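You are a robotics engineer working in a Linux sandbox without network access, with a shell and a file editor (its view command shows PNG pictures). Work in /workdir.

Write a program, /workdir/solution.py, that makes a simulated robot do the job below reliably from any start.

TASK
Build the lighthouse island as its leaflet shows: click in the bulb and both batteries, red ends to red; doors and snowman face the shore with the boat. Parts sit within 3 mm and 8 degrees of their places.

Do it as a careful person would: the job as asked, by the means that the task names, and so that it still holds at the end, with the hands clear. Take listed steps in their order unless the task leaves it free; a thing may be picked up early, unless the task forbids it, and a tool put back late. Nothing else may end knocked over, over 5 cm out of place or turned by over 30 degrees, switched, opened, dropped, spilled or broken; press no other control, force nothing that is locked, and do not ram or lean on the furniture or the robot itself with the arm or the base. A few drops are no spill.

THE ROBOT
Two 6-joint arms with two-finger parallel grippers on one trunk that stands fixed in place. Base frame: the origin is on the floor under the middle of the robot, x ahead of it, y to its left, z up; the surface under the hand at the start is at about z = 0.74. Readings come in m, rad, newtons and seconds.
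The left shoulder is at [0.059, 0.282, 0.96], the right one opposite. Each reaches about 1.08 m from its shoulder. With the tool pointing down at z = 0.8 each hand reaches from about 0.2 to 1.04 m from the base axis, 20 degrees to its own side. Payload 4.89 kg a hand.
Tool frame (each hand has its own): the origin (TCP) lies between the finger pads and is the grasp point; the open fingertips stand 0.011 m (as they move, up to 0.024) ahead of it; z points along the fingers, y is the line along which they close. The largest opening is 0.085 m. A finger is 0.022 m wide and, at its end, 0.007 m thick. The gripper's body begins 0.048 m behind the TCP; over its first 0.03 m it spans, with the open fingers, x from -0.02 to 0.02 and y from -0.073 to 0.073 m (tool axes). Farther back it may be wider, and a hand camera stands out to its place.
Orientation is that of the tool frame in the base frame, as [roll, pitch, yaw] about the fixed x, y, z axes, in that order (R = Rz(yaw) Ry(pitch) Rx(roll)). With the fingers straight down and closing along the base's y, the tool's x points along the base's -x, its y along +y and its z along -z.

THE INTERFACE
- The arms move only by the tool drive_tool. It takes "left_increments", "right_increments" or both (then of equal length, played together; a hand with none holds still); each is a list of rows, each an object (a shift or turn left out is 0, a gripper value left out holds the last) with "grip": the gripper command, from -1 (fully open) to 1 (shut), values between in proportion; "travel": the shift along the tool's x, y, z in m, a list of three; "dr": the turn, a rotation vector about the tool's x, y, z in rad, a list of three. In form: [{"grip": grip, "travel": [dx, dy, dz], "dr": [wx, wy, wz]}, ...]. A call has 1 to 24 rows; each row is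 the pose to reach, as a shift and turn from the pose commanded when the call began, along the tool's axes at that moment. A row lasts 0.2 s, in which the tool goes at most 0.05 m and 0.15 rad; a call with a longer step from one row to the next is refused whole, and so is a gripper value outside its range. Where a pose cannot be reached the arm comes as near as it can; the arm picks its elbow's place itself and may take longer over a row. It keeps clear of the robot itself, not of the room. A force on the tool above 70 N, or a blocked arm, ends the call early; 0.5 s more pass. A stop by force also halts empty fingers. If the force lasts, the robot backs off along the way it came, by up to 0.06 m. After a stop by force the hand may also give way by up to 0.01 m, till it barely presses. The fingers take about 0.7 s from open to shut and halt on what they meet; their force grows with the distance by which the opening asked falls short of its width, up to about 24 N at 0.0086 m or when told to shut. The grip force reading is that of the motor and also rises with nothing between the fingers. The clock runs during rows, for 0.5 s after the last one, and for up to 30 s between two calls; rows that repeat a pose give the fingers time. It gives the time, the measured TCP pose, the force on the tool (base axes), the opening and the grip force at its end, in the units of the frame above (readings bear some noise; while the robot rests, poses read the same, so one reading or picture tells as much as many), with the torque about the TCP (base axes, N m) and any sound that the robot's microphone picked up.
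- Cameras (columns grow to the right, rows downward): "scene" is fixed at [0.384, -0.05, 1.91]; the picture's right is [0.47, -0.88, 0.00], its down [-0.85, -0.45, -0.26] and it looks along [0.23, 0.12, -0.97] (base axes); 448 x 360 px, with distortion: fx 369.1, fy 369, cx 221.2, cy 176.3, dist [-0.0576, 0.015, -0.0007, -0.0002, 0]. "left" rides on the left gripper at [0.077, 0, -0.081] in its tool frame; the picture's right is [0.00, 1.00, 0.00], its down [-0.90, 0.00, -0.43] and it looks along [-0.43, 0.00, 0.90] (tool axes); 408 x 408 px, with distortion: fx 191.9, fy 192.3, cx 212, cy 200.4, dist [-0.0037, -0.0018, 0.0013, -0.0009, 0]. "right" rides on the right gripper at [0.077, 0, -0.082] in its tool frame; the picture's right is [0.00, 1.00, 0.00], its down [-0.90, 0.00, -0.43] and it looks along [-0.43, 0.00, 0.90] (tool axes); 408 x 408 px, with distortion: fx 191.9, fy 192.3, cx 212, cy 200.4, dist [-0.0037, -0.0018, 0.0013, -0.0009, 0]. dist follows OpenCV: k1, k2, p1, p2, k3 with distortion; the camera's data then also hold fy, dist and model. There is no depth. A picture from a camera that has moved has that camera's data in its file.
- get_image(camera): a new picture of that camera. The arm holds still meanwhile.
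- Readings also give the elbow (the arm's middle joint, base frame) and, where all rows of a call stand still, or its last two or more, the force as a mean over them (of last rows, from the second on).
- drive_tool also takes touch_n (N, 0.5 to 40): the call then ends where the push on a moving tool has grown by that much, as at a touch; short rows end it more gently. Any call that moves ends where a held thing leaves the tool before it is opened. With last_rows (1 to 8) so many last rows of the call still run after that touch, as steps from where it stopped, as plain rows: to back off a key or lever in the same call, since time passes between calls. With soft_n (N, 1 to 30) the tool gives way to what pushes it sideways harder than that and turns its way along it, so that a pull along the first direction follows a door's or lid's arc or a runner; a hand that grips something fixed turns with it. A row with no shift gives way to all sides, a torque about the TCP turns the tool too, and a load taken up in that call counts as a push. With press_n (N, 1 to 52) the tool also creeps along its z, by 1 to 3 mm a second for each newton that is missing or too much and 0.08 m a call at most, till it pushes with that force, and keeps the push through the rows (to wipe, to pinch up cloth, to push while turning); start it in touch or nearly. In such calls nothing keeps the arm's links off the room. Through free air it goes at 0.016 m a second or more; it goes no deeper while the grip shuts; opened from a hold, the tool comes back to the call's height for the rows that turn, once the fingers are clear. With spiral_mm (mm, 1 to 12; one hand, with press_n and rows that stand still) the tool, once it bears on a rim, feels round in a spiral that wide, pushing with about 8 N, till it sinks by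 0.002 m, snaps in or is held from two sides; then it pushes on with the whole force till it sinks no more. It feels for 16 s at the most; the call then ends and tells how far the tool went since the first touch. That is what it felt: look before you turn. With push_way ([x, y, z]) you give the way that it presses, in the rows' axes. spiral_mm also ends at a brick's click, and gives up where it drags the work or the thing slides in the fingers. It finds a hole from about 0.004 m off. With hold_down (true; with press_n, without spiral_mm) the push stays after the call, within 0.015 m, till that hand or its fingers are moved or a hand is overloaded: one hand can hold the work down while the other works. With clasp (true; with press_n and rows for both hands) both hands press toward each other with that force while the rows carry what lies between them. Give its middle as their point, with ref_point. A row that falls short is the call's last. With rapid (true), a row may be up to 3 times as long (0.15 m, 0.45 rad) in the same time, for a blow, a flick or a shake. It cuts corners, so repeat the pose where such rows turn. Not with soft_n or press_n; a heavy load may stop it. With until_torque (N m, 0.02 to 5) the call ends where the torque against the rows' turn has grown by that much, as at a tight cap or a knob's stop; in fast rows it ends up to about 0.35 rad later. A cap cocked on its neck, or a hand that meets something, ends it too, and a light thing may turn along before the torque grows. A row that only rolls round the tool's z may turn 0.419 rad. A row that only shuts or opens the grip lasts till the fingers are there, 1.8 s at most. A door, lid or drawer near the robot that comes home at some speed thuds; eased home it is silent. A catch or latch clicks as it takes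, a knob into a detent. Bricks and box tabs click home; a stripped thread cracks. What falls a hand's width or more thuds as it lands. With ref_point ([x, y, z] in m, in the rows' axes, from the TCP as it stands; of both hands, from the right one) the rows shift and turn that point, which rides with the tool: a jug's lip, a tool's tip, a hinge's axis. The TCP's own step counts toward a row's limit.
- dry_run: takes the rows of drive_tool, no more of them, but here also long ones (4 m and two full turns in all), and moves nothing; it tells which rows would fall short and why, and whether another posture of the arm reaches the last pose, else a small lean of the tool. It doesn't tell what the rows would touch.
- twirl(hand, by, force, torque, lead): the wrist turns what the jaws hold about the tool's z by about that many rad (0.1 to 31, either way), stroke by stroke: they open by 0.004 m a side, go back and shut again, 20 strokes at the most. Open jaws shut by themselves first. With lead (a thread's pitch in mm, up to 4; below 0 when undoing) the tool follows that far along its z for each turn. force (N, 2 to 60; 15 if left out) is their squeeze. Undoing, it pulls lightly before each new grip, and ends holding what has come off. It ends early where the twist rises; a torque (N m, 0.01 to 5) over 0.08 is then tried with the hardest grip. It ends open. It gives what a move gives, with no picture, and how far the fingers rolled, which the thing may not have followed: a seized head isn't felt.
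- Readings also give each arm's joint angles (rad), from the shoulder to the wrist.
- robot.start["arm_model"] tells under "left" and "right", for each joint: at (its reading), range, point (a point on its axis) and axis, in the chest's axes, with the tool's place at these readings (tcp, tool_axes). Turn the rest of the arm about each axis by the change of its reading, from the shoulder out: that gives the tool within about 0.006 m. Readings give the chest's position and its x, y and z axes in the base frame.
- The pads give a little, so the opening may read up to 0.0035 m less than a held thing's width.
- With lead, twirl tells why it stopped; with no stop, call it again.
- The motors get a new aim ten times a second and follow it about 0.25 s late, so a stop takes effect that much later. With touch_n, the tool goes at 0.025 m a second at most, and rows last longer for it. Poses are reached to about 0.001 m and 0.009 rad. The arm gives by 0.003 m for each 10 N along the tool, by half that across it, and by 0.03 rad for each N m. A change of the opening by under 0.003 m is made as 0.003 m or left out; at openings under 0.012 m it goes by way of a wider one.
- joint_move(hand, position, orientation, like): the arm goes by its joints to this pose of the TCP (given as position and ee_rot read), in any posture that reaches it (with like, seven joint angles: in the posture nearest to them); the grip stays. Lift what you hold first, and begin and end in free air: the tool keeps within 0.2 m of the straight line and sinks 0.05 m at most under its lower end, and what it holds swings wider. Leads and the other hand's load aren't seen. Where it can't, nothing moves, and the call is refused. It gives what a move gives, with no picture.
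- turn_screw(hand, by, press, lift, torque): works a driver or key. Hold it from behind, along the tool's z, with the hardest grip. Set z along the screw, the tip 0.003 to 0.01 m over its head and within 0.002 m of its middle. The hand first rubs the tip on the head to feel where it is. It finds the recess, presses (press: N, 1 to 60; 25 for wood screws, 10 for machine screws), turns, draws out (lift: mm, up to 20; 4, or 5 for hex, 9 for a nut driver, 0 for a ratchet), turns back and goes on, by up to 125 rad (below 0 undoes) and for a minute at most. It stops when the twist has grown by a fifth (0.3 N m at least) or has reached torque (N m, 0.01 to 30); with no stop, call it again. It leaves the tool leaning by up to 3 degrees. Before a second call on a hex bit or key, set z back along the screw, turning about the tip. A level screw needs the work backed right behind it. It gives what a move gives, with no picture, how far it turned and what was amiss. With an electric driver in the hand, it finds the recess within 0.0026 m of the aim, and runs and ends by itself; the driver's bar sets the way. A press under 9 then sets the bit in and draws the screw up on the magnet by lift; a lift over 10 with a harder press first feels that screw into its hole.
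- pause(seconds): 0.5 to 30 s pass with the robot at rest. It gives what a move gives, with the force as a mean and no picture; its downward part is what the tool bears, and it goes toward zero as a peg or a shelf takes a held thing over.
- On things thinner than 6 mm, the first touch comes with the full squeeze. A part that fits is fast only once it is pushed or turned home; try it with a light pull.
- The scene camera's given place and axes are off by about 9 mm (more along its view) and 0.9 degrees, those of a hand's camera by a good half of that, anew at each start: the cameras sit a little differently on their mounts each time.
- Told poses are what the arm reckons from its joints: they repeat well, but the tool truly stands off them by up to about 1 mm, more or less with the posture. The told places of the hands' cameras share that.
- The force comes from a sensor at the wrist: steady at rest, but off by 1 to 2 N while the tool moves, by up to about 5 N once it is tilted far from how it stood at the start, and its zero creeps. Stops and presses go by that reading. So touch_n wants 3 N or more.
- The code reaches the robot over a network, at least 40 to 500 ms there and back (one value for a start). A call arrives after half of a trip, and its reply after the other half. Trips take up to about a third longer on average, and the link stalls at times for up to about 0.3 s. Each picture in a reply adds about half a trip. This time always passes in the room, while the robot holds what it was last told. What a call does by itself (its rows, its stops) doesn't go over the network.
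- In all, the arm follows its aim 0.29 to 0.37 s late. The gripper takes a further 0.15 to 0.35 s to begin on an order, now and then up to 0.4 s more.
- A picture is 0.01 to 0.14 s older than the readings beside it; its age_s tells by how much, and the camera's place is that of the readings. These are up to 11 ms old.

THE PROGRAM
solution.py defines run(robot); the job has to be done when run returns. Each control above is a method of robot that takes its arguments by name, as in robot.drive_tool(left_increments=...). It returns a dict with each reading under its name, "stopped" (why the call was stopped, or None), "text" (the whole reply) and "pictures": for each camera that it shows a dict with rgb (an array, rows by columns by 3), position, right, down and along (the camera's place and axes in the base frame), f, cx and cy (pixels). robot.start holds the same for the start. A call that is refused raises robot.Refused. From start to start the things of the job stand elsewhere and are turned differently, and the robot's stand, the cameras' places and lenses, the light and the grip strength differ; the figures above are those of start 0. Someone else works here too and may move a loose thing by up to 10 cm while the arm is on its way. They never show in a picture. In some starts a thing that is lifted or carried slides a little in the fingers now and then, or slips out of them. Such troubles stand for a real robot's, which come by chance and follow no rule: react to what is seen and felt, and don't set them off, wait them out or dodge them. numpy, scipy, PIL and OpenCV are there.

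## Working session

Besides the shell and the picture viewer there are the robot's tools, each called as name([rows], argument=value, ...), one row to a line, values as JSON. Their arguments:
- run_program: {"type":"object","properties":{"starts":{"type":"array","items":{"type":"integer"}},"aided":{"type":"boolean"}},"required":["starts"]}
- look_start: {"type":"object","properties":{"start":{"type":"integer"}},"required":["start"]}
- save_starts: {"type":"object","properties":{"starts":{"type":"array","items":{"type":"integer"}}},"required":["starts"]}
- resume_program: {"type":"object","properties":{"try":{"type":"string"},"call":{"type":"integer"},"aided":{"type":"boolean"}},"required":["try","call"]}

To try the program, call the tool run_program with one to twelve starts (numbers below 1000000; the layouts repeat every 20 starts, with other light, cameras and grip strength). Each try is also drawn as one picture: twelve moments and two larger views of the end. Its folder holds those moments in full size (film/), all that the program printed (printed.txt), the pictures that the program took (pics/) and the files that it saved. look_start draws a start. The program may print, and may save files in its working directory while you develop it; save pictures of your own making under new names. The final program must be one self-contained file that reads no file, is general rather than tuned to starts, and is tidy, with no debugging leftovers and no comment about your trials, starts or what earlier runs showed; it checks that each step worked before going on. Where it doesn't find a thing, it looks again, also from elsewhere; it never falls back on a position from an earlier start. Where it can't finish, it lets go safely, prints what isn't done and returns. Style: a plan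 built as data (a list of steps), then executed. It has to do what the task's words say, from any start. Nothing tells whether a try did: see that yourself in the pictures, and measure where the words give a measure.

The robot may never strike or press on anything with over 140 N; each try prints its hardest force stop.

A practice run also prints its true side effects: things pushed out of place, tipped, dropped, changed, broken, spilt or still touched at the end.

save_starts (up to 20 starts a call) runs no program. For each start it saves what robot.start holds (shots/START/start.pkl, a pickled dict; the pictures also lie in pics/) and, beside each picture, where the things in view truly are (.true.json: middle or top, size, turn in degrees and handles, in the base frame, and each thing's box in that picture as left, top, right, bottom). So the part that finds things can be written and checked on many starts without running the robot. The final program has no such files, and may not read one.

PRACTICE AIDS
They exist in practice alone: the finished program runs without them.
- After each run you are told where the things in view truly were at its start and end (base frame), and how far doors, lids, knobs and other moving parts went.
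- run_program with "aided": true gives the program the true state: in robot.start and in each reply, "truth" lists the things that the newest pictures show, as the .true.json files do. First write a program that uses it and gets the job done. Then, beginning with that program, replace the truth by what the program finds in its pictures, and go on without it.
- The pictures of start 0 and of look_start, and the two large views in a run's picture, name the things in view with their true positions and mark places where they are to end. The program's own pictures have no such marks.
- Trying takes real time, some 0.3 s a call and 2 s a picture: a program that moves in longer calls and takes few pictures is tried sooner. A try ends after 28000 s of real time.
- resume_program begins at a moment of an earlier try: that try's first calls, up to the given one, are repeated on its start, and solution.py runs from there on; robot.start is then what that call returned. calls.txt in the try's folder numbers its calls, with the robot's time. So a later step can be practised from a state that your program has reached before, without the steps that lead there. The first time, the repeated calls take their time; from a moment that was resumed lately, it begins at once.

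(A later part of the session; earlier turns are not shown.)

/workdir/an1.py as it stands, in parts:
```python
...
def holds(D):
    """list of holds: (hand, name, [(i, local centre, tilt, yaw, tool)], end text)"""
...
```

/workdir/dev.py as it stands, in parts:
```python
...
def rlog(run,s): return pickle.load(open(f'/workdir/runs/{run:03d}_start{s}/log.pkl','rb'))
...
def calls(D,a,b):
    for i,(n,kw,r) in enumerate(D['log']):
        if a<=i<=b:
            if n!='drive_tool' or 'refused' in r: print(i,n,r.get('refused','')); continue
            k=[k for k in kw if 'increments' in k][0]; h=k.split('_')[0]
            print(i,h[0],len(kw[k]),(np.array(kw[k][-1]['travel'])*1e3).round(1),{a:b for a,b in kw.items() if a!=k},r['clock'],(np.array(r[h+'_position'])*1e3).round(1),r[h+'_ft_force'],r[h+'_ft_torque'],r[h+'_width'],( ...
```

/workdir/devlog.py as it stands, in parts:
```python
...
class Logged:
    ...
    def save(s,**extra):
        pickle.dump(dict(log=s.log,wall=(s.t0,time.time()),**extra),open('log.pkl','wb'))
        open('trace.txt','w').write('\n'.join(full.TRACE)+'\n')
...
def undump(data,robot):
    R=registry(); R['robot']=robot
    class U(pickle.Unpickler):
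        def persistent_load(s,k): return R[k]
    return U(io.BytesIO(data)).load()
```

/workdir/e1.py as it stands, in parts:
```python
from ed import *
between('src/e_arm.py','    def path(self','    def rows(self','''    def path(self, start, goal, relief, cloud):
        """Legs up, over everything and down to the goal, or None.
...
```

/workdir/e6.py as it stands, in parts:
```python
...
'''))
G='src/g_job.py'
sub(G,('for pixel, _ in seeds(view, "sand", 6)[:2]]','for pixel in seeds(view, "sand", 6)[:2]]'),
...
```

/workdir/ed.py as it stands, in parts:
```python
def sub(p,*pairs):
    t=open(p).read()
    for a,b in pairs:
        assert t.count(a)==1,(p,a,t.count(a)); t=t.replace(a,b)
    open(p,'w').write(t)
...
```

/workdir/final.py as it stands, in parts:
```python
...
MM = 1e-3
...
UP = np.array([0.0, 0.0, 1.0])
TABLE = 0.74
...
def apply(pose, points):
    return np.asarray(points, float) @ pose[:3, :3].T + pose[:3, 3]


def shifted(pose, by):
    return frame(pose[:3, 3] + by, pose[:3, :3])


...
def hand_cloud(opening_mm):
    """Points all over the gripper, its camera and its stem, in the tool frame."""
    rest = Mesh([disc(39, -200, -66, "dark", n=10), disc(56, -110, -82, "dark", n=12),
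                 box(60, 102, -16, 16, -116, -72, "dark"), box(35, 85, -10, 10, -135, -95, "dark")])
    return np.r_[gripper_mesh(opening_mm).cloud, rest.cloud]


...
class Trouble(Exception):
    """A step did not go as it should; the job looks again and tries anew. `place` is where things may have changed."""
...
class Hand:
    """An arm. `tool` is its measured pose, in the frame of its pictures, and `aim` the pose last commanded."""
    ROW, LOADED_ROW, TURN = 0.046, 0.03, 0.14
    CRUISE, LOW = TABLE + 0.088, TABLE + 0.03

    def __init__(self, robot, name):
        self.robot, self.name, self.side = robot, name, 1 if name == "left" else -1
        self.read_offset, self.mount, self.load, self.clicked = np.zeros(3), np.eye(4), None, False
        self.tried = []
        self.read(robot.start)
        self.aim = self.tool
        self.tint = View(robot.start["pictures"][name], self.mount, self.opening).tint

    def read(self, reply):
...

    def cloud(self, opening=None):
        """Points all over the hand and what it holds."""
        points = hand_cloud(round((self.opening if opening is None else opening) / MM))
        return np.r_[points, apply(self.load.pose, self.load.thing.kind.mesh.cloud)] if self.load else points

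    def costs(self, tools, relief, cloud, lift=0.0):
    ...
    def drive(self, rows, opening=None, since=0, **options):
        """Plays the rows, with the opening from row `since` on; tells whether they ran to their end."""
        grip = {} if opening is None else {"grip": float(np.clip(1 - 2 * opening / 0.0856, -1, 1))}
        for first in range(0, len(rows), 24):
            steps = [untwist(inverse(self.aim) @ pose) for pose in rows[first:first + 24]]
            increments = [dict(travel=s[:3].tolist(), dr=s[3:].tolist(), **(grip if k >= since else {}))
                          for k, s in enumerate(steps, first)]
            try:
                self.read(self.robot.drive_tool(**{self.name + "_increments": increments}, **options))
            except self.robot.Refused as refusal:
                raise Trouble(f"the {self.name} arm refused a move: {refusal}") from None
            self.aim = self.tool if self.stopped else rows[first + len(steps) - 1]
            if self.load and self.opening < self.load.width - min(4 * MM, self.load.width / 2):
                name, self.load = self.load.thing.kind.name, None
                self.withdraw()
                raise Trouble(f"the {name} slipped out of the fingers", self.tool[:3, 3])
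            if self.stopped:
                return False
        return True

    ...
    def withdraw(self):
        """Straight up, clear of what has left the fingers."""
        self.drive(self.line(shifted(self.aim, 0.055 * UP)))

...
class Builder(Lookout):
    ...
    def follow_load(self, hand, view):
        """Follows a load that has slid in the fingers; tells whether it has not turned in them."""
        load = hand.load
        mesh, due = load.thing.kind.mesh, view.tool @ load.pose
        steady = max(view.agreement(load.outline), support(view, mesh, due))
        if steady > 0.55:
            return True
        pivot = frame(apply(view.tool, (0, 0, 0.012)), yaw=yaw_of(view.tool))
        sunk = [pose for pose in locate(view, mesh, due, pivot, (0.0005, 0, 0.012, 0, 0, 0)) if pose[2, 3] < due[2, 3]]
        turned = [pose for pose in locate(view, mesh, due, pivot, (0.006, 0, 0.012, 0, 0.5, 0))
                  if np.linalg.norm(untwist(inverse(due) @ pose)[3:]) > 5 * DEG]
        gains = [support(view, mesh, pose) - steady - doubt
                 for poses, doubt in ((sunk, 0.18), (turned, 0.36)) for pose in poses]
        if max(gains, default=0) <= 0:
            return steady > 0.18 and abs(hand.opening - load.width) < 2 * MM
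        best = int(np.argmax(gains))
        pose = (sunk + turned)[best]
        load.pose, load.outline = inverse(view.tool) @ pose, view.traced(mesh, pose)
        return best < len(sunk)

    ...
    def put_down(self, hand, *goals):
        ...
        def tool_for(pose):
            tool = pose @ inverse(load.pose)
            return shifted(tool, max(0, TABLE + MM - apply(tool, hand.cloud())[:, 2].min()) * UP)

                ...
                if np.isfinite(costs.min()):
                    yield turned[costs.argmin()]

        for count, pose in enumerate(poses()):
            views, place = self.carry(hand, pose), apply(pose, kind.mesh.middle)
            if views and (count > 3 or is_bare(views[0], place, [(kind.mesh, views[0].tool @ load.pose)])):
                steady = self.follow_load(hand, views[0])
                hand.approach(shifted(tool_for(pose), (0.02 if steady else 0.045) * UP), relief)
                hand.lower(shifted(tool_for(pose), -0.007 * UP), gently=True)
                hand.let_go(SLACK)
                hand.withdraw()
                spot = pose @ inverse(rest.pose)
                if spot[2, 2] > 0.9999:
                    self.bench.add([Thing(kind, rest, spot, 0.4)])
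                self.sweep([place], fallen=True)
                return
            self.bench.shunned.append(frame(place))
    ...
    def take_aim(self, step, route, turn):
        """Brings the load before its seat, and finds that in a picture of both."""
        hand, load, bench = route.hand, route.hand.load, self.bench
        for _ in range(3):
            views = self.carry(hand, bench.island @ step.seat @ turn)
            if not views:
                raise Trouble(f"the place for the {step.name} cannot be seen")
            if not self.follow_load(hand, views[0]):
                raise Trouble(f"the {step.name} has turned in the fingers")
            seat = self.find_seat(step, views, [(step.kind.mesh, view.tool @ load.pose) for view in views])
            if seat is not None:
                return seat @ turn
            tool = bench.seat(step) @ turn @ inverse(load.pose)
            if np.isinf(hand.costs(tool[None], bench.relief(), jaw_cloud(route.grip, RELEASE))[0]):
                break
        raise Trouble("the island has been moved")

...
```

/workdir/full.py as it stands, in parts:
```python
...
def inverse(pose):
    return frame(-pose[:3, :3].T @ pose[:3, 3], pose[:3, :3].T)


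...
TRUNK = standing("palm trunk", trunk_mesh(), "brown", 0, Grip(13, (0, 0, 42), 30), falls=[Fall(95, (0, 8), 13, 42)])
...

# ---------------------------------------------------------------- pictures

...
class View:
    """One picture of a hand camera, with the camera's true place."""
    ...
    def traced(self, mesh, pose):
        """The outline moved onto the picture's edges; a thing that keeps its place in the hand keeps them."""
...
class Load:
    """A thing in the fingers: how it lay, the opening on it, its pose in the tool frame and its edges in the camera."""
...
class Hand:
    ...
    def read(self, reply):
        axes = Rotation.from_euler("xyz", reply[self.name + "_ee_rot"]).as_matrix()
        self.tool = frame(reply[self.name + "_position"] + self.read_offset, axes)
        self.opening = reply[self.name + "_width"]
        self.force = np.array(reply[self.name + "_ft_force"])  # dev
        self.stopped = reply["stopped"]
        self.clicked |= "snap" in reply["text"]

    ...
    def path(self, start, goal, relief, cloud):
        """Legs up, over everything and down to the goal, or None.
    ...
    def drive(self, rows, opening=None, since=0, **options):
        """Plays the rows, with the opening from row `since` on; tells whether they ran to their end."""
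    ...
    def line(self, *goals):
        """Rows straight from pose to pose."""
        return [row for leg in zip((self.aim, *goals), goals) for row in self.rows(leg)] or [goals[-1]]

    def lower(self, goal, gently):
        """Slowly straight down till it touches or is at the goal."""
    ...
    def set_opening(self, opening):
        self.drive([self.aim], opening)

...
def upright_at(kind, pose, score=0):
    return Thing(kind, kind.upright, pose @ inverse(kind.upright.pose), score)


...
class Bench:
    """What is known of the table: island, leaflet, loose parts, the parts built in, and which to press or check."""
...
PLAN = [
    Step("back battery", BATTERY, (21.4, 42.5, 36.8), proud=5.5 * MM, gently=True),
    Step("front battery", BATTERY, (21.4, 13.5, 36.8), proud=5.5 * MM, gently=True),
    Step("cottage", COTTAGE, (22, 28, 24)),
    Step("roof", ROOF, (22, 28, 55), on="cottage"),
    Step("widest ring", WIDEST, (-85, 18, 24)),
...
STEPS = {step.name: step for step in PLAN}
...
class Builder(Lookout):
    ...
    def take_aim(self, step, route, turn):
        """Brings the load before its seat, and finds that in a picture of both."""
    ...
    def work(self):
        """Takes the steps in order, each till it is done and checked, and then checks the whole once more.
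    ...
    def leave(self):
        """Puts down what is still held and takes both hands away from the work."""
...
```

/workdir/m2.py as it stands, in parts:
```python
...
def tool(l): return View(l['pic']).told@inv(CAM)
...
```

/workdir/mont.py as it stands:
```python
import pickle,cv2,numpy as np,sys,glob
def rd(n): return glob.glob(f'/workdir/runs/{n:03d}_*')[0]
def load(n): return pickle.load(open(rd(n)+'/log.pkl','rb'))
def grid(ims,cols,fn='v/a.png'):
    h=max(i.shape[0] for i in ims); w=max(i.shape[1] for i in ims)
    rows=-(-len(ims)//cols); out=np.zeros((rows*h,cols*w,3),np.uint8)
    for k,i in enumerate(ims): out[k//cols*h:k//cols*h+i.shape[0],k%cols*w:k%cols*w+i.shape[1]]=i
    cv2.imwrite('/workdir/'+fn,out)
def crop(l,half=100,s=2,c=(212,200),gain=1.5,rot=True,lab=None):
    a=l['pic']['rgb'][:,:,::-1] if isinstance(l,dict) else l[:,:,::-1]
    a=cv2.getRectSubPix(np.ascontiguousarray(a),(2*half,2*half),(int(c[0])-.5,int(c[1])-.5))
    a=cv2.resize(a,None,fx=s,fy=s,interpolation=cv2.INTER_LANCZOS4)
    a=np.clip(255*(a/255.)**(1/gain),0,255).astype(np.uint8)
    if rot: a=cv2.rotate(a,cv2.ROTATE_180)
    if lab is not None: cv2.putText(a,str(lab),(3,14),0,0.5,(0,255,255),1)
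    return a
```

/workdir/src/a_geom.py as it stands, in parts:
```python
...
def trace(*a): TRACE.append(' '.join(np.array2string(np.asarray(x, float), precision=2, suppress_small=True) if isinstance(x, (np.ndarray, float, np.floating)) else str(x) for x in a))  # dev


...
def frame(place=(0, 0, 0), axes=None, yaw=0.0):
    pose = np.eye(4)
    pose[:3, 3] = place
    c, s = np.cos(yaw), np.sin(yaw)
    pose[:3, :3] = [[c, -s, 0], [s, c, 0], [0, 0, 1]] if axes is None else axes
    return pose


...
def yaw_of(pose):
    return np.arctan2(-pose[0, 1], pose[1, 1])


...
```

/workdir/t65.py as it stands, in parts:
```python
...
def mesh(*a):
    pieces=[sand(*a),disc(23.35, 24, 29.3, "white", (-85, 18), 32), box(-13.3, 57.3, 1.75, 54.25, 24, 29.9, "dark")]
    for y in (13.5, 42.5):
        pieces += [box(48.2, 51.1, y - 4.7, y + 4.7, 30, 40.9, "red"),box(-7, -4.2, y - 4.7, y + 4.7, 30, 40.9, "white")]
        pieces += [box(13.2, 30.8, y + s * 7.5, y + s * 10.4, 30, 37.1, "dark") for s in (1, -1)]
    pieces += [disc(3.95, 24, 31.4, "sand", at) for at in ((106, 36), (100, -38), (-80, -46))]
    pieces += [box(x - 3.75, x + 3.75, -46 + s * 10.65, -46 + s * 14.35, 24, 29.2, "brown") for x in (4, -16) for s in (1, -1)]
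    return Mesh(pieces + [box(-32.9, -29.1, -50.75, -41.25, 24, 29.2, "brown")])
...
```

```bash
cd /workdir && grep -v "^    \[pic" runs/037_start244/trace.txt | cut -c1-150 | head -60
```

```text
== front palm crown 0
study palm crown 2 1 [ 0.75 -0.06  0.76] 0. 0.42
thing 1 [ 0.75 -0.06  0.76] 0.42
restage palm trunk right 0.34 [0.53 0.13]
refind palm trunk 0.6 [-0.46  0.01] 0.
gripped palm trunk 12.6 [ 0.08 -0.08  0.31] [-0.5 -1.1  0.5]
held [ 0.22  0.01 -0.  ] 0.66
PRINT front palm crown: the palm trunk slipped out of the fingers
TROUBLE the palm trunk slipped out of the fingers
== front palm trunk 13
study palm trunk 3 0 [0.73 0.01 0.75] 18.4 0.24
study palm trunk 2 1 [ 0.71 -0.03  0.76] 0. 0.08
study palm trunk 3 1 [ 0.36 -0.58  0.74] 0. 0.54
thing 1 [ 0.36 -0.58  0.74] 0.54
PRINT front palm trunk: the palm trunk cannot be got at
TROUBLE the palm trunk cannot be got at
study palm trunk 3 1 [ 0.36 -0.58  0.74] 0. 0.55
thing 1 [ 0.36 -0.58  0.74] 0.55
PRINT front palm trunk: the palm trunk cannot be got at
TROUBLE the palm trunk cannot be got at
study palm trunk 3 1 [ 0.36 -0.58  0.74] 0. 0.53
thing 1 [ 0.36 -0.58  0.74] 0.53
PRINT front palm trunk: the palm trunk cannot be got at
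TROUBLE the palm trunk cannot be got at
study palm trunk 3 1 [ 0.36 -0.58  0.74] 0. 0.54
thing 1 [ 0.36 -0.58  0.74] 0.54
PRINT front palm trunk: the palm trunk cannot be got at
TROUBLE the palm trunk cannot be got at
study palm trunk 3 1 [ 0.36 -0.58  0.74] 0. 0.53
thing 1 [ 0.36 -0.58  0.74] 0.53
PRINT front palm trunk: the palm trunk cannot be got at
TROUBLE the palm trunk cannot be got at
study palm trunk 3 1 [ 0.36 -0.58  0.74] 0. 0.55
thing 1 [ 0.36 -0.58  0.74] 0.55
PRINT front palm trunk: the palm trunk cannot be got at
TROUBLE the palm trunk cannot be got at
study palm trunk 3 1 [ 0.36 -0.58  0.74] 0. 0.51
thing 1 [ 0.36 -0.58  0.74] 0.51
PRINT front palm trunk: the palm trunk cannot be got at
TROUBLE the palm trunk cannot be got at
study palm trunk 3 1 [ 0.36 -0.58  0.74] 0. 0.55
thing 1 [ 0.36 -0.58  0.74] 0.55
PRINT front palm trunk: the palm trunk cannot be got at
TROUBLE the palm trunk cannot be got at
study palm trunk 3 1 [ 0.36 -0.58  0.74] 0. 0.53
thing 1 [ 0.36 -0.58  0.74] 0.53
PRINT front palm trunk: the palm trunk cannot be got at
TROUBLE the palm trunk cannot be got at
study palm trunk 3 1 [ 0.36 -0.58  0.74] 0. 0.55
thing 1 [ 0.36 -0.58  0.74] 0.55
PRINT front palm trunk: the palm trunk cannot be got at
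TROUBLE the palm trunk cannot be got at
study palm trunk 3 1 [ 0.36 -0.58  0.74] 0. 0.51
thing 1 [ 0.36 -0.58  0.74] 0.51
PRINT front palm trunk: the palm trunk cannot be got at
TROUBLE the palm trunk cannot be got at
study palm trunk 3 1 [ 0.36 -0.58  0.74] 0. 0.53
thing 1 [ 0.36 -0.58  0.74] 0.53
PRINT front palm trunk: the palm trunk cannot be got at
TROUBLE the palm trunk cannot be got at
```

```bash
cd /workdir && python - <<'E'
from dev import *
D=rlog(37,244); L=D['log']; calls(D,6,16)
for i in range(7,18):
    n,k,r=L[i]
    T=r.get('truth'); T=T['things'] if isinstance(T,dict) else T
    print(i,n,r.get('stopped'),[(t['name'][5:],np.round(t['centre'],3).tolist(),t['tilt']) for t in (T or []) if 'trunk' in t['name']], [l for l in r['text'].split('\n') if 'sound' in l.lower() or 'heard' in l.lower()])
    if i==12:
        for row in k['right_increments']: print('     ',np.round(row['travel'],3),np.round(row['dr'],2))
E
```

```text
6 get_image 
7 r 6 [-19.    3.9 -12.2] {} 1012.4 [730.6 -73.4 885. ] [-0.1, -0.4, 0.0] [0.06, -0.04, -0.01] 0.0274  
8 get_image 
9 r 3 [ 0.1 -0.3 52. ] {'touch_n': 7} 1015.6 [730.7 -73.4 833.4] [-0.3, -1.3, 0.4] [0.19, -0.06, -0.01] 0.0274  
10 r 1 [0. 0. 0.] {} 1017.2 [730.7 -73.3 833.4] [-0.5, -1.1, 0.5] [0.16, -0.09, -0.01] 0.0126  
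11 get_image 
12 r 18 [ -28.6 -264.6   10.4] {} 1022.0 [521.4  90.4 831.9] [0.3, -1.1, 18.6] [0.08, -0.12, 0.0] 0.0081  
13 r 3 [ -0.1   0.  -55. ] {} 1023.4 [519.7  89.2 877.9] [0.2, -1.4, -0.6] [0.2, 0.01, -0.03] 0.0081  
14 r 18 [-628.9    4.4 -153.6] {} 1028.0 [ 361.2 -518.7 1032.2] [-0.2, -0.4, -0.5] [0.04, -0.04, -0.03] 0.0081  
15 l 14 [-168.  -434.    99.7] {} 1031.6 [528.2  85.  930. ] [-0.6, 0.6, 0.0] [-0.1, -0.08, 0.0] 0.0851  
16 get_image 
7 drive_tool None [('trunk', [0.717, 0.0, 0.8], 0), ('trunk', [0.731, -0.073, 0.801], 0)] []
8 get_image None [('trunk', [0.717, 0.0, 0.8], 0), ('trunk', [0.731, -0.073, 0.801], 0)] []
9 drive_tool None [('trunk', [0.717, 0.0, 0.8], 0), ('trunk', [0.731, -0.073, 0.801], 0)] []
10 drive_tool None [('trunk', [0.717, 0.0, 0.8], 0), ('trunk', [0.731, -0.073, 0.801], 0)] []
11 get_image None [('trunk', [0.717, 0.0, 0.8], 0), ('trunk', [0.731, -0.073, 0.801], 0)] []
12 drive_tool None [('trunk', [0.717, 0.0, 0.8], 0), ('trunk', [0.526, 0.085, 0.778], 11)] []
      [ 0.    0.   -0.01] [0. 0. 0.]
      [ 0.     0.    -0.031] [0. 0. 0.]
      [ 0.     0.    -0.042] [0. 0. 0.]
      [-0.001 -0.01  -0.053] [-0.   -0.   -0.02]
      [-0.003 -0.029 -0.074] [-0.   -0.   -0.06]
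      [-0.006 -0.053 -0.088] [-0.  -0.  -0.1]
      [-0.009 -0.081 -0.086] [-0.   -0.   -0.15]
      [-0.012 -0.11  -0.086] [-0.   -0.   -0.21]
      [-0.014 -0.133 -0.071] [-0.   -0.   -0.25]
      [-0.017 -0.153 -0.051] [-0.   -0.   -0.29]
      [-0.019 -0.173 -0.03 ] [-0.   -0.   -0.33]
      [-0.021 -0.193 -0.008] [-0.   -0.   -0.36]
      [-0.024 -0.221 -0.006] [-0.   -0.   -0.42]
      [-0.027 -0.25  -0.006] [-0.   -0.   -0.47]
      [-0.029 -0.265 -0.006] [-0.  -0.  -0.5]
      [-0.029 -0.265  0.002] [-0.  -0.  -0.5]
      [-0.029 -0.265  0.01 ] [-0.  -0.  -0.5]
      [-0.029 -0.265  0.01 ] [-0.  -0.  -0.5]
13 drive_tool None [('trunk', [0.717, 0.0, 0.8], 0), ('trunk', [0.523, 0.085, 0.823], 7)] []
14 drive_tool None [('trunk', [0.717, 0.0, 0.8], 0), ('trunk', [0.366, -0.515, 0.978], 7)] []
15 drive_tool None [('trunk', [0.717, 0.0, 0.8], 0), ('trunk', [0.366, -0.515, 0.978], 7)] []
16 get_image None [('trunk', [0.717, 0.0, 0.8], 0), ('trunk', [0.366, -0.515, 0.978], 7)] []
17 drive_tool None [('trunk', [0.717, 0.0, 0.8], 0), ('trunk', [0.366, -0.515, 0.978], 7)] []
```

```bash
cd /workdir && cat > t98.py <<'E'
import pickle,glob,os,sys,re
import numpy as np
out=[]
for f in sorted(glob.glob('runs/0[2-3]*/log.pkl')):
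    tr=open(os.path.dirname(f)+'/trace.txt').read() if os.path.exists(os.path.dirname(f)+'/trace.txt') else ''
    if 'slipped' not in tr: continue
    try: L=pickle.load(open(f,'rb'))['log']
    except Exception as e: continue
    grip={'left':-1,'right':-1}; w={'left':0.085,'right':0.085}
    for i,(n,k,r) in enumerate(L):
        if n!='drive_tool' or 'refused' in r: continue
        for h in ('left','right'):
            rows=k.get(h+'_increments')
            if not rows: continue
            changed=any('grip' in x for x in rows)
            for x in rows: grip[h]=x.get('grip',grip[h])
            new=r[h+'_width']
            if not changed and grip[h]>0.99 and w[h]>0.003 and (new<w[h]-0.002 or (r['stopped'] and 'touch' not in r['stopped'] and 'force' not in r['stopped'])):
                nxt=[x[2][h+'_width'] for x in L[i+1:i+4] if h+'_width' in x[2]][:1]
                print(f[5:-8],i,h,'%.1f -> %.1f -> %s'%(w[h]*1e3,new*1e3,[round(x*1e3,1) for x in nxt]),r['stopped'],flush=True)
            w[h]=new
E
timeout 560 python t98.py | cut -c1-200
```

```text
020_start11 206 left 46.7 -> 25.6 -> [0.0] stopped in row 9 (left hand): the held thing left the tool; the commanded pose is now the measured one
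020_start11 207 left 25.6 -> 0.0 -> [] None
021_start22 122 right 16.0 -> 0.0 -> [0.0] stopped in row 6 (right hand): the held thing left the tool; the commanded pose is now the measured one
021_start22 356 left 25.5 -> 22.7 -> [22.7] None
021_start22 360 left 26.3 -> 23.2 -> [22.7] None
021_start24 210 left 54.0 -> 0.0 -> [0.0] stopped in row 11 (left hand): the held thing left the tool; the commanded pose is now the measured one
021_start24 365 right 25.6 -> 0.0 -> [0.0] stopped in row 11 (right hand): the held thing left the tool; the commanded pose is now the measured one
021_start34 189 right 42.3 -> 0.0 -> [0.0] stopped in row 6 (right hand): the held thing left the tool; the commanded pose is now the measured one
022_start5 54 right 13.5 -> 0.0 -> [0.0] stopped in row 9 (right hand): the held thing left the tool; the commanded pose is now the measured one
026_start13 145 left 51.7 -> 38.3 -> [0.0] stopped in row 5 (left hand): the held thing left the tool; the commanded pose is now the measured one
026_start13 146 left 38.3 -> 0.0 -> [84.4] None
026_start13 685 right 40.9 -> 0.0 -> [0.0] stopped in row 4 (right hand): the held thing left the tool; the commanded pose is now the measured one
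027_start11 279 right 47.2 -> 14.4 -> [0.0] stopped in row 10 (right hand): the held thing left the tool; the commanded pose is now the measured one
027_start11 280 right 14.4 -> 0.0 -> [84.8] None
027_start11 357 left 38.4 -> 0.0 -> [0.0] stopped in row 6 (left hand): the held thing left the tool; the commanded pose is now the measured one
027_start11 386 left 53.6 -> 0.0 -> [0.0] stopped in row 9 (left hand): the held thing left the tool; the commanded pose is now the measured one
028_start63 177 left 42.9 -> 10.3 -> [0.0] stopped in row 7 (left hand): the held thing left the tool; the commanded pose is now the measured one
028_start63 178 left 10.3 -> 0.0 -> [85.1] None
028_start72 263 left 12.0 -> 0.0 -> [0.0] stopped in row 9 (left hand): the held thing left the tool; the commanded pose is now the measured one
028_start73 220 left 47.1 -> 4.8 -> [0.0] stopped in row 10 (left hand): the held thing left the tool; the commanded pose is now the measured one
028_start73 221 left 4.8 -> 0.0 -> [85.1] None
029_start80 119 right 16.0 -> 0.0 -> [0.0] stopped in row 8 (right hand): the held thing left the tool; the commanded pose is now the measured one
031_start100 199 left 42.9 -> 19.2 -> [0.0] stopped in row 8 (left hand): the held thing left the tool; the commanded pose is now the measured one
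031_start100 200 left 19.2 -> 0.0 -> [85.1] None
031_start107 138 left 56.1 -> 0.0 -> [0.0] stopped in row 9 (left hand): the held thing left the tool; the commanded pose is now the measured one
031_start108 148 left 51.2 -> 36.4 -> [0.0] stopped in row 11 (left hand): the held thing left the tool; the commanded pose is now the measured one
031_start108 149 left 36.4 -> 0.0 -> [85.3] None
031_start110 54 right 13.6 -> 0.0 -> [0.0] stopped in row 6 (right hand): the held thing left the tool; the commanded pose is now the measured one
033_start174 305 left 54.0 -> 0.0 -> [0.0] stopped in row 13 (left hand): the held thing left the tool; the commanded pose is now the measured one
033_start179 55 left 13.6 -> 0.0 -> [0.0] stopped in row 12 (left hand): the held thing left the tool; the commanded pose is now the measured one
033_start179 167 left 55.6 -> 0.0 -> [0.0] stopped in row 8 (left hand): the held thing left the tool; the commanded pose is now the measured one
033_start179 420 left 12.8 -> 0.0 -> [0.0] stopped in row 21 (left hand): the held thing left the tool; the commanded pose is now the measured one
035_start221 54 right 13.7 -> 0.0 -> [0.0] stopped in row 5 (right hand): the held thing left the tool; the commanded pose is now the measured one
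035_start221 229 right 16.0 -> 0.0 -> [0.0] stopped in row 9 (right hand): the held thing left the tool; the commanded pose is now the measured one
035_start221 335 left 47.2 -> 0.0 -> [0.0] stopped in row 6 (left hand): the held thing left the tool; the commanded pose is now the measured one
035_start221 494 left 32.8 -> 0.0 -> [0.0] stopped in row 12 (left hand): the held thing left the tool; the commanded pose is now the measured one
035_start222 54 right 13.9 -> 0.0 -> [0.0] stopped in row 5 (right hand): the held thing left the tool; the commanded pose is now the measured one
036_start240 457 right 12.9 -> 0.0 -> [0.0] stopped in row 11 (right hand): the held thing left the tool; the commanded pose is now the measured one
036_start243 287 left 42.8 -> 1.3 -> [0.0] stopped in row 8 (left hand): the held thing left the tool; the commanded pose is now the measured one
036_start243 296 left 42.8 -> 0.0 -> [0.0] stopped in row 10 (left hand): the held thing left the tool; the commanded pose is now the measured one
036_start243 313 left 44.8 -> 12.8 -> [0.0] stopped in row 8 (left hand): the held thing left the tool; the commanded pose is now the measured one
036_start243 314 left 12.8 -> 0.0 -> [85.1] stopped in row 3 (left hand): the held thing left the tool; the commanded pose is now the measured one
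036_start243 354 left 54.0 -> 0.0 -> [0.0] stopped in row 6 (left hand): the held thing left the tool; the commanded pose is now the measured one
036_start244 442 left 12.9 -> 0.0 -> [0.0] stopped in row 4 (left hand): the held thing left the tool; the commanded pose is now the measured one
036_start248 273 left 56.0 -> 5.1 -> [0.0] stopped in row 5 (left hand): the held thing left the tool; the commanded pose is now the measured one
036_start248 274 left 5.1 -> 0.0 -> [84.7] None
036_start248 323 left 43.1 -> 14.1 -> [0.0] stopped in row 5 (left hand): the held thing left the tool; the commanded pose is now the measured one
036_start248 324 left 14.1 -> 0.0 -> [84.7] None
036_start252 128 right 14.0 -> 0.0 -> [0.0] stopped in row 8 (right hand): the held thing left the tool; the commanded pose is now the measured one
036_start252 282 left 51.9 -> 17.2 -> [0.0] stopped in row 10 (left hand): the held thing left the tool; the commanded pose is now the measured one
036_start252 283 left 17.2 -> 0.0 -> [84.8] None
036_start255 165 left 55.9 -> 0.0 -> [0.0] stopped in row 11 (left hand): the held thing left the tool; the commanded pose is now the measured one
036_start255 200 left 51.2 -> 0.0 -> [0.0] stopped in row 9 (left hand): the held thing left the tool; the commanded pose is now the measured one
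037_start244 12 right 12.6 -> 8.1 -> [8.1] None
```

```bash
cd /workdir && python - <<'E'
from ed import *
sub('src/e_arm.py',
('''    def cloud(self, opening=None):
        """Points all over the hand and what it holds."""
        points = hand_cloud(round((self.opening if opening is None else opening) / MM))
        return np.r_[points, apply(self.load.pose, self.load.thing.kind.mesh.cloud)] if self.load else points
''','''    def has_slid(self):
        """Whether the fingers have closed on a narrower place of their load."""
        return self.opening < self.load.width - 4 * MM

    def cloud(self, opening=None):
        """Points all over the hand and what it holds, which is taken to hang far down if it has slid."""
        points = hand_cloud(round((self.opening if opening is None else opening) / MM))
        if not self.load:
            return points
        pose = shifted(self.load.pose, -0.025 * self.has_slid() * self.tool[2, :3])
        return np.r_[points, apply(pose, self.load.thing.kind.mesh.cloud)]
'''),
('''            if self.load and self.opening < self.load.width - min(4 * MM, self.load.width / 2):
                name, self.load = self.load.thing.kind.name, None
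                self.withdraw()
                raise Trouble(f"the {name} slipped out of the fingers", self.tool[:3, 3])
''','''            if self.load and (self.opening < self.EMPTY or "left the tool" in (self.stopped or "")):
                load, self.load = self.load, None
                self.withdraw()
                self.load = load if self.opening > self.EMPTY else None
                raise Trouble(f"the {load.thing.kind.name} has slipped", self.tool[:3, 3])
'''),
('''    CRUISE, LOW = TABLE + 0.088, TABLE + 0.03
''','''    CRUISE, LOW = TABLE + 0.088, TABLE + 0.03
    EMPTY = 1.5 * MM
'''))
sub('src/g_job.py',
('''        """Follows a load that has slid in the fingers; tells whether it has not turned in them."""
        load = hand.load
''','''        """Follows a load that has slid a little in the fingers; tells whether it has neither turned nor slid far."""
        if hand.has_slid():
            return False
        load = hand.load
'''),
('''hand.lower(shifted(tool_for(pose), -0.007 * UP), gently=True)''','''hand.lower(shifted(tool_for(pose), (-0.007 if steady else -0.03) * UP), gently=True)'''))
E
sed -i 's/has turned in the fingers/has shifted in the fingers/' src/g_job.py; ./build.sh; ./mkfinal.sh; python lint.py; awk 'length>120' final.py
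```

```text
unused def run
```

resume_program(try="036_start244", call=503, aided=true)

```text
start 244: the program ran to its end; ended at 1272 s after 131 calls; force stops 0; side effects: none; picture: runs/038_start244/film.png
truly, at the start (base frame, m): island base middle [0.624, -0.064, 0.761], turned 16.0 degrees; widest tower ring middle [0.849, 0.262, 0.756], turned 71.0 degrees; wide tower ring middle [0.846, 0.158, 0.756], turned -57.0 degrees; medium tower ring middle [0.967, 0.282, 0.756], turned -15.0 degrees; narrow tower ring middle [0.591, 0.085, 0.756], turned -3.0 degrees; narrowest tower ring middle [0.691, 0.134, 0.756], turned 0.0 degrees; lighthouse gallery middle [0.636, 0.225, 0.75], turned 85.0 degrees; lantern pane middle [0.751, 0.246, 0.758], turned 31.0 degrees; lantern dome middle [0.833, 0.353, 0.757], turned -63.0 degrees; keeper cottage middle [0.534, -0.423, 0.759], turned 53.0 degrees; cottage roof middle [0.873, -0.191, 0.762], turned -105.0 degrees; palm trunk middle [0.664, -0.224, 0.776], turned 25.0 degrees; palm crown middle [0.679, -0.462, 0.754], turned -162.0 degrees; palm trunk middle [0.793, -0.423, 0.776], turned -180.0 degrees; palm crown middle [0.951, -0.381, 0.754], turned 95.0 degrees; little rowboat middle [0.734, -0.343, 0.753], turned -58.0 degrees
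truly, at the end (base frame, m): island base middle [0.624, -0.064, 0.761], turned 16.0 degrees; widest tower ring middle [0.538, -0.071, 0.78], turned 18.0 degrees; wide tower ring middle [0.538, -0.071, 0.806], turned -86.0 degrees; medium tower ring middle [0.538, -0.07, 0.832], turned -59.0 degrees; narrow tower ring middle [0.538, -0.07, 0.858], turned 14.0 degrees; lighthouse gallery middle [0.537, -0.07, 0.904], turned 53.0 degrees; lantern dome middle [0.537, -0.07, 0.952], turned -110.0 degrees; keeper cottage middle [0.638, -0.031, 0.783], turned 16.0 degrees; cottage roof middle [0.638, -0.032, 0.817], turned -164.0 degrees; palm trunk middle [0.716, 0.0, 0.8], turned -135.0 degrees; palm crown middle [0.715, -0.001, 0.842], turned -138.0 degrees; palm trunk middle [0.731, -0.073, 0.801], turned -133.0 degrees; palm crown middle [0.73, -0.072, 0.843], turned 118.0 degrees; little rowboat middle [0.734, -0.343, 0.753], turned -58.0 degrees; sand snowman middle [0.735, -0.229, 0.766], turned 80.0 degrees; longish driftwood stick middle [0.66, -0.686, 0.748], turned -86.0 degrees
[]
```

```bash
cd /workdir && grep -v "^    \[pic" runs/038_start244/trace.txt | cut -c1-150 | head -70
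```

```text
== front palm crown 0
study palm crown 2 1 [ 0.75 -0.06  0.76] 0. 0.44
thing 1 [ 0.75 -0.06  0.76] 0.44
restage palm trunk right 0.34 [0.53 0.13]
refind palm trunk 0.63 [-0.46  0.07] 0.
gripped palm trunk 12.6 [ 0.16 -0.05  0.07] [-0.3 -0.8  1.5]
held [ 0.23 -0.04  0.  ] 0.65
bare 283 0.99
load 0.8
put down palm trunk [0.53 0.13] -1.02 0.11 [ 0.3 -1.1  0.9]
restage palm crown left 0.39 [0.53 0.27]
refind palm crown 0.68 [-0.08  1.75] 0.
gripped palm crown 14.1 [-0.69 -0.52  0.46] [-0.3  1.1  0.6]
held [-0.01 -0.08 -0.15] 0.74
bare 277 1.
load 0.81
put down palm crown [0.53 0.27] -0.65 0.23 [-0.5  0.7  0.5]
restage palm crown right 3.08 [ 0.53 -0.29]
lag 0 [-0.22 -0.62 -2.03] [ 0.06 -0.2   0.17]
lag 1 [-0.88 -1.04 -2.32] [ 0.02 -0.2   0.28]
refind palm crown 0.59 [-0.05 -1.11] 0.07
gripped palm crown 15.2 [-0.14 -0.44 -0.22] [ 0.6 -0.2  0.8]
held [ 0.23 -0.34 -0.41] 0.78
bare 285 1.
load 0.93
put down palm crown [ 0.54 -0.29] -1.03 9.8 [ 1.2 -1.   1.6]
== front palm trunk 52
lag 0 [-0.39 -1.65  0.53] [-0.11  0.22 -0.09]
study palm trunk 3 0 [0.53 0.13 0.74] 0. 0.67
thing 0 [0.53 0.13 0.74] 0.67
route left 0.35 135. -0. 0. 14.
refind palm trunk 0.67 [0.09 0.32] 0.
gripped palm trunk 12.6 [ 0.2  -0.73 -0.2 ] [-0.8  0.1  0.6]
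held [ 0.16 -0.13 -0.  ] 0.84
load 0.78
island [-0.21  1.61] 0.07 0.83
load 0.89
set front palm trunk 0 0.03 [-0.01 -0.78] [-1.3  1.4  4.4] False False 0.09 [0. 0.]
island [ 0.27 -0.25] -0.07 0.73
check front palm trunk [-0.31 -0.22  0.    0.    0.  ] 0.82
== back palm crown 73
study palm crown 3 1 [ 0.53 -0.29  0.74] 0. 0.58
thing 1 [ 0.53 -0.29  0.74] 0.58
route right 6.51 29.69 -52. 40. 14.
refind palm crown 0.51 [1.15 0.45] -0.64
gripped palm crown 44. [ 0.21 -0.16  0.72] [-1.6 -0.5  3.6]
held [-0.5  -0.22  0.16] 0.28
bare 289 1.
load 0.56
put down palm crown [ 0.62 -0.41] 0.89 44. [ 3.7 -2.9  1.1]
thing 0 [0.53 0.27 0.74] 0.72
route left 0.36 -44.85 -0. 0. 14.
refind palm crown 0.68 [0.05 0.39] 0.09
gripped palm crown 14.1 [-0.56 -0.72  0.63] [-0.7  0.6 -0.4]
held [ 0.12 -0.12  0.29] 0.72
load 0.88
under [0.47 0.04 0.  ] 0.82
load 0.84
set back palm crown 0 0.17 [ 0.07 -0.03] [-0.6  0.7  0.2] True False 0.04 [0. 0.]
check back palm crown [ 0.03 -0.16  0.    0.    0.42] 0.75
== front palm crown 108
thing 0 [ 0.6  -0.42  0.74] 0.73
route right 0.41 28.92 -0. 0. 14.
refind palm crown 0.7 [0.54 0.13] -0.39
gripped palm crown 13.7 [0.97 0.09 0.5 ] [ 0.5 -0.5  0.9]
held [ 0.53 -0.31  0.5 ] 0.78
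load 0.86
under [-0.22 -1.32  0.  ] 0.8
load 0.85
set front palm crown 0 -0.11 [0.26 0.49] [-0.5 -1.3  5. ] False False 0.1 [0. 0.]
```

```bash
cd /workdir && sed -n '1,3p;512,519p' runs/037_start244/calls.txt | cut -c1-140; cat > solution.py <<'E'
import sys; sys.path.insert(0,'/workdir')
import full,numpy as np
from full import *
from devlog import *
def run(robot):
    robot=Logged(robot)
    full.print=lambda *a: full.trace('PRINT',*a)
    D=pickle.load(open('/workdir/runs/036_start244/log.pkl','rb')); b=robot.builder=undump(D['states']['@503'][1],robot)
    L=pickle.load(open('/workdir/runs/037_start244/log.pkl','rb'))['log']
    h=b.hands[1]; step=STEPS['front palm trunk']; pose=b.bench.island@b.bench.built.pop(step)
    view=View(L[11][2]['pictures']['right'],h.mount,0.0126,h.tint)
    h.load=Load(upright_at(TRUNK,pose,0.6),0.0126,inverse(view.tool)@pose,view.traced(TRUNK.mesh,pose))
    for o in b.hands: o.read(robot.start); o.aim=o.tool
    b.active=h
    plan=full.Bench.undone
    full.Bench.undone=lambda self: [s for s in plan(self) if full.PLAN.index(s)<=14]
    try:
        full.trace('slid',h.has_slid()); b.work(); b.leave()
    except Exception as e: print(repr(e)); full.trace(traceback.format_exc())
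    finally: robot.save(states={})
E
```

```text
1 2.9 s drive_tool
2 4.7 s drive_tool
3 4.8 s get_image
512 1015.6 s drive_tool
513 1017.2 s drive_tool
514 1017.3 s get_image
515 1022.0 s drive_tool
516 1023.4 s drive_tool
517 1028.0 s drive_tool
518 1031.6 s drive_tool
519 1031.8 s get_image
```

resume_program(try="037_start244", call=515, aided=true)

```text
start 244: the program ran to its end; ended at 1094 s after 36 calls; force stops 0; side effects: none; picture: runs/039_start244/film.png
truly, at the start (base frame, m): island base middle [0.624, -0.064, 0.761], turned 16.0 degrees; widest tower ring middle [0.849, 0.262, 0.756], turned 71.0 degrees; wide tower ring middle [0.846, 0.158, 0.756], turned -57.0 degrees; medium tower ring middle [0.967, 0.282, 0.756], turned -15.0 degrees; narrow tower ring middle [0.591, 0.085, 0.756], turned -3.0 degrees; narrowest tower ring middle [0.691, 0.134, 0.756], turned 0.0 degrees; lighthouse gallery middle [0.636, 0.225, 0.75], turned 85.0 degrees; lantern pane middle [0.751, 0.246, 0.758], turned 31.0 degrees; lantern dome middle [0.833, 0.353, 0.757], turned -63.0 degrees; keeper cottage middle [0.534, -0.423, 0.759], turned 53.0 degrees; cottage roof middle [0.873, -0.191, 0.762], turned -105.0 degrees; palm trunk middle [0.664, -0.224, 0.776], turned 25.0 degrees; palm crown middle [0.679, -0.462, 0.754], turned -162.0 degrees; palm trunk middle [0.793, -0.423, 0.776], turned -180.0 degrees; palm crown middle [0.951, -0.381, 0.754], turned 95.0 degrees; little rowboat middle [0.734, -0.343, 0.753], turned -58.0 degrees
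truly, at the end (base frame, m): island base middle [0.624, -0.064, 0.761], turned 16.0 degrees; widest tower ring middle [0.538, -0.071, 0.78], turned 18.0 degrees; wide tower ring middle [0.538, -0.071, 0.806], turned -86.0 degrees; medium tower ring middle [0.538, -0.07, 0.832], turned -59.0 degrees; narrow tower ring middle [0.538, -0.07, 0.858], turned 14.0 degrees; narrowest tower ring middle [0.537, -0.07, 0.884], turned -14.0 degrees; lighthouse gallery middle [0.537, -0.07, 0.904], turned 53.0 degrees; lantern pane middle [0.537, -0.069, 0.924], turned 1.0 degrees; lantern dome middle [0.537, -0.07, 0.952], turned -110.0 degrees; keeper cottage middle [0.638, -0.031, 0.783], turned 16.0 degrees; cottage roof middle [0.638, -0.032, 0.817], turned -164.0 degrees; palm trunk middle [0.717, 0.0, 0.8], turned -135.0 degrees; palm crown middle [0.715, -0.001, 0.842], turned -138.0 degrees; palm trunk middle [0.731, -0.073, 0.801], turned -133.0 degrees; palm crown middle [0.75, -0.049, 0.776], turned 149.0 degrees; little rowboat middle [0.734, -0.343, 0.753], turned -58.0 degrees
```

```bash
cd /workdir && grep -v "^    \[pic" runs/039_start244/trace.txt | cut -c1-150 | head -40
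```

```text
slid False
bare 285 1.
load 0.7
put down palm trunk [0.51 0.11] -0.86 0.23 [-0.4 -1.   0.8]
study palm trunk 3 0 [0.51 0.11 0.74] 0. 0.64
thing 0 [0.51 0.11 0.74] 0.64
route left 0.34 -135. -0. 0. 14.
refind palm trunk 0.67 [0.02 0.19] 0.
gripped palm trunk 12.6 [-0.01 -0.05  0.25] [-0.2  1.1  0.3]
held [ 0.09 -0.04  0.  ] 0.77
load 0.91
island [-0.08  1.44] 0.08 0.69
load 0.72
set front palm trunk 0 0.09 [ 0.07 -0.38] [-0.6  0.9  0.9] True False -0.16 [0. 0.]
island [-0.06  0.19] -0.2 0.82
check front palm trunk [-0.22  0.03  0.    0.   -0.  ] 0.76
check roof [ 0.38 -0.17  0.    0.    0.06] 0.85
check dome [0.4  0.06 0.   0.   0.  ] 0.81
island [ 0.01 -0.12] -0.03 0.8
check front palm trunk [-0.02  0.02  0.    0.   -0.  ] 0.73
```

```bash
cd /workdir && python - <<'E'
s=open('solution.py').read()
s=s.replace("    b.active=h\n","""    b.active=h
    load,h.load=h.load,None
    h.drive(h.line(shifted(view.tool,0.023*UP)),touch_n=7); h.set_opening(0); h.load=load; full.trace('opening',h.opening)
""").replace("full.trace('slid',h.has_slid()); b.work()","""full.trace('slid',h.has_slid())
        try: b.take_aim(step,Route(0,h,load.thing,TRUNK.rests[0].grips[0],None,pose,0),frame(yaw=yaw_of(pose)-yaw_of(b.bench.island)))
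        except Trouble as e: full.trace('T',e)
        b.work()""")
open('solution.py','w').write(s)
E
```

```text
(no output)
```

resume_program(try="037_start244", call=511, aided=true)

```text
start 244: the program ran to its end; ended at 1093 s after 40 calls; force stops 0; side effects: none; picture: runs/040_start244/film.png
truly, at the start (base frame, m): island base middle [0.624, -0.064, 0.761], turned 16.0 degrees; widest tower ring middle [0.849, 0.262, 0.756], turned 71.0 degrees; wide tower ring middle [0.846, 0.158, 0.756], turned -57.0 degrees; medium tower ring middle [0.967, 0.282, 0.756], turned -15.0 degrees; narrow tower ring middle [0.591, 0.085, 0.756], turned -3.0 degrees; narrowest tower ring middle [0.691, 0.134, 0.756], turned 0.0 degrees; lighthouse gallery middle [0.636, 0.225, 0.75], turned 85.0 degrees; lantern pane middle [0.751, 0.246, 0.758], turned 31.0 degrees; lantern dome middle [0.833, 0.353, 0.757], turned -63.0 degrees; keeper cottage middle [0.534, -0.423, 0.759], turned 53.0 degrees; cottage roof middle [0.873, -0.191, 0.762], turned -105.0 degrees; palm trunk middle [0.664, -0.224, 0.776], turned 25.0 degrees; palm crown middle [0.679, -0.462, 0.754], turned -162.0 degrees; palm trunk middle [0.793, -0.423, 0.776], turned -180.0 degrees; palm crown middle [0.951, -0.381, 0.754], turned 95.0 degrees; little rowboat middle [0.734, -0.343, 0.753], turned -58.0 degrees
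truly, at the end (base frame, m): island base middle [0.624, -0.064, 0.761], turned 16.0 degrees; widest tower ring middle [0.538, -0.071, 0.78], turned 18.0 degrees; wide tower ring middle [0.538, -0.071, 0.806], turned -86.0 degrees; medium tower ring middle [0.538, -0.07, 0.832], turned -59.0 degrees; narrow tower ring middle [0.538, -0.07, 0.858], turned 14.0 degrees; lighthouse gallery middle [0.537, -0.07, 0.904], turned 53.0 degrees; lantern dome middle [0.537, -0.07, 0.952], turned -110.0 degrees; keeper cottage middle [0.638, -0.031, 0.783], turned 16.0 degrees; cottage roof middle [0.638, -0.032, 0.817], turned -164.0 degrees; palm trunk middle [0.717, 0.0, 0.8], turned -135.0 degrees; palm crown middle [0.715, -0.001, 0.842], turned -138.0 degrees; palm trunk middle [0.731, -0.073, 0.801], turned -133.0 degrees; palm crown middle [0.75, -0.049, 0.776], turned 149.0 degrees; little rowboat middle [0.734, -0.343, 0.753], turned -58.0 degrees; sand snowman middle [0.735, -0.229, 0.766], turned 80.0 degrees; longish driftwood stick middle [0.66, -0.686, 0.748], turned -86.0 degrees
```

```bash
cd /workdir && grep -v "^    \[pic" runs/040_start244/trace.txt | cut -c1-150 | head -40; python - <<'E'
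from dev import *
D=rlog(40,244); calls(D,1,14)
E
```

```text
opening 0.01
slid True
T the front palm trunk has shifted in the fingers
bare 276 0.95
put down palm trunk [ 0.53 -0.29] -2.82 0. [-0.5 -1.4  0.8]
study palm trunk 3 0 [ 0.53 -0.29  0.74] 0. 0.64
thing 0 [ 0.53 -0.29  0.74] 0.64
route right 0.32 135. -0. 0. 14.
refind palm trunk 0.59 [-0.05  0.48] 0.
gripped palm trunk 12.6 [0.08 0.06 0.26] [ 0.3 -1.1  0.3]
held [ 0.36 -0.18  0.  ] 0.79
load 0.89
island [-0.08  0.23] 0.05 0.8
load 0.84
set front palm trunk 0 -0.09 [-0.19 -0.27] [-0.9 -1.2  4.8] False False -0.01 [0. 0.]
island [ 0.26 -0.07] -0. 0.72
check front palm trunk [-0.15  0.13  0.    0.    0.  ] 0.74
check roof [ 0.7   0.58  0.    0.   -0.11] 0.88
check dome [0.47 0.65 0.   0.   0.  ] 0.81
island [ 0.12 -0.  ] -0.03 0.7
check front palm trunk [-0.11  0.04  0.    0.   -0.  ] 0.77
1 r 2 [-2.5 -0.1 28.8] {'touch_n': 7} 1014.8 [729.7 -75.1 856.3] [0.1, -0.9, 0.0] [0.12, 0.0, -0.01] 0.0274  
2 r 1 [0. 0. 0.] {} 1016.3 [729.7 -75.1 856.3] [-0.2, -0.9, 0.7] [0.13, -0.01, -0.02] 0.0078  
3 r 7 [-35.3  -0.2 -14.9] {} 1019.0 [ 704.8 -100.2  871.1] [0.1, -0.6, 0.4] [0.08, 0.0, -0.01] 0.0078  
4 get_image 
5 r 17 [-295.     5.8   24.6] {} 1023.8 [ 505.3 -317.7  847.1] [0.1, -0.9, 0.4] [0.14, -0.01, 0.0] 0.0078  
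6 get_image 
7 r 7 [ 35.4  -0.4 -33.2] {'touch_n': 7} 1027.7 [ 529.8 -292.2  879.9] [-0.7, -1.3, -0.4] [0.18, -0.11, -0.02] 0.0078  
8 r 24 [ 0.  -0.1 26.1] {'touch_n': 4} 1033.3 [ 529.6 -292.2  853.6] [-0.1, -1.1, 0.4] [0.15, -0.02, 0.0] 0.0078  
9 r 24 [ 0.1 -0.  26.1] {'touch_n': 4} 1038.3 [ 529.7 -292.3  832.5] [-0.5, -1.4, 0.8] [0.19, -0.11, -0.01] 0.0078 stopped in row 22 (right hand): the force on the tool change 
10 get_image 
11 r 1 [0. 0. 0.] {} 1039.9 [ 529.7 -292.3  832.5] [-0.1, -1.2, 0.9] [0.16, -0.04, 0.0] 0.0215  
12 r 3 [ -0.1   0.  -55. ] {} 1041.3 [ 529.4 -292.3  887.4] [0.2, -1.2, -0.6] [0.18, 0.0, -0.04] 0.0215  
13 r 19 [-14.2 -26.2 -43.4] {} 1046.0 [ 501.2 -283.8  931.1] [0.7, -1.8, 0.0] [0.26, 0.07, 0.02] 0.0847  
14 get_image 
```

```bash
cd /workdir && cp dev_main.py solution.py && echo "resume 0 036_start255 247 narrow ring" > mode.txt; python - <<'E'
from dev import *
D=rlog(36,249); print([k for k in D['states'] if k.startswith('@') and 440<int(k[1:])<480])
E
```

```text
['@443', '@445', '@459', '@479']
```

resume_program(try="036_start255", call=247, aided=true)

```text
start 255: the program ran to its end; ended at 680 s after 107 calls; force stops 0; side effects: none; picture: runs/041_start255/film.png
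truly, at the start (base frame, m): island base middle [0.603, -0.027, 0.761], turned -4.0 degrees; widest tower ring middle [0.441, 0.28, 0.756], turned -6.0 degrees; wide tower ring middle [0.735, 0.192, 0.756], turned -109.0 degrees; medium tower ring middle [0.644, 0.288, 0.756], turned 44.0 degrees; narrow tower ring middle [0.726, 0.33, 0.756], turned -120.0 degrees; narrowest tower ring middle [0.832, 0.38, 0.756], turned 172.0 degrees; lighthouse gallery middle [0.585, 0.196, 0.75], turned -26.0 degrees; lantern pane middle [0.82, 0.208, 0.758], turned 92.0 degrees; lantern dome middle [0.696, 0.11, 0.757], turned -2.0 degrees; keeper cottage middle [0.583, -0.325, 0.759], turned -178.0 degrees; cottage roof middle [0.796, -0.238, 0.762], turned 4.0 degrees; palm trunk middle [0.545, -0.149, 0.776], turned 163.0 degrees; palm crown middle [0.77, -0.423, 0.754], turned -95.0 degrees; palm trunk middle [0.788, -0.112, 0.776], turned 162.0 degrees; palm crown middle [0.7, -0.193, 0.754], turned 103.0 degrees; little rowboat middle [0.718, -0.331, 0.753], turned -9.0 degrees
truly, at the end (base frame, m): island base middle [0.603, -0.027, 0.761], turned -4.0 degrees; widest tower ring middle [0.519, -0.003, 0.78], turned -4.0 degrees; wide tower ring middle [0.518, -0.003, 0.806], turned -125.0 degrees; medium tower ring middle [0.518, -0.002, 0.832], turned 11.0 degrees; narrow tower ring middle [0.518, -0.003, 0.858], turned 53.0 degrees; narrowest tower ring middle [0.832, 0.38, 0.756], turned 172.0 degrees; lighthouse gallery middle [0.585, 0.196, 0.75], turned -26.0 degrees; lantern pane middle [0.82, 0.208, 0.758], turned 92.0 degrees; lantern dome middle [0.696, 0.11, 0.757], turned -2.0 degrees; keeper cottage middle [0.627, 0.0, 0.783], turned -4.0 degrees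; cottage roof middle [0.626, 0.0, 0.817], turned -4.0 degrees; palm trunk middle [0.545, -0.149, 0.776], turned 163.0 degrees; palm crown middle [0.77, -0.423, 0.754], turned -95.0 degrees; palm trunk middle [0.788, -0.112, 0.776], turned 162.0 degrees; palm crown middle [0.7, -0.193, 0.754], turned 103.0 degrees; little rowboat middle [0.718, -0.331, 0.753], turned -9.0 degrees
[]
```

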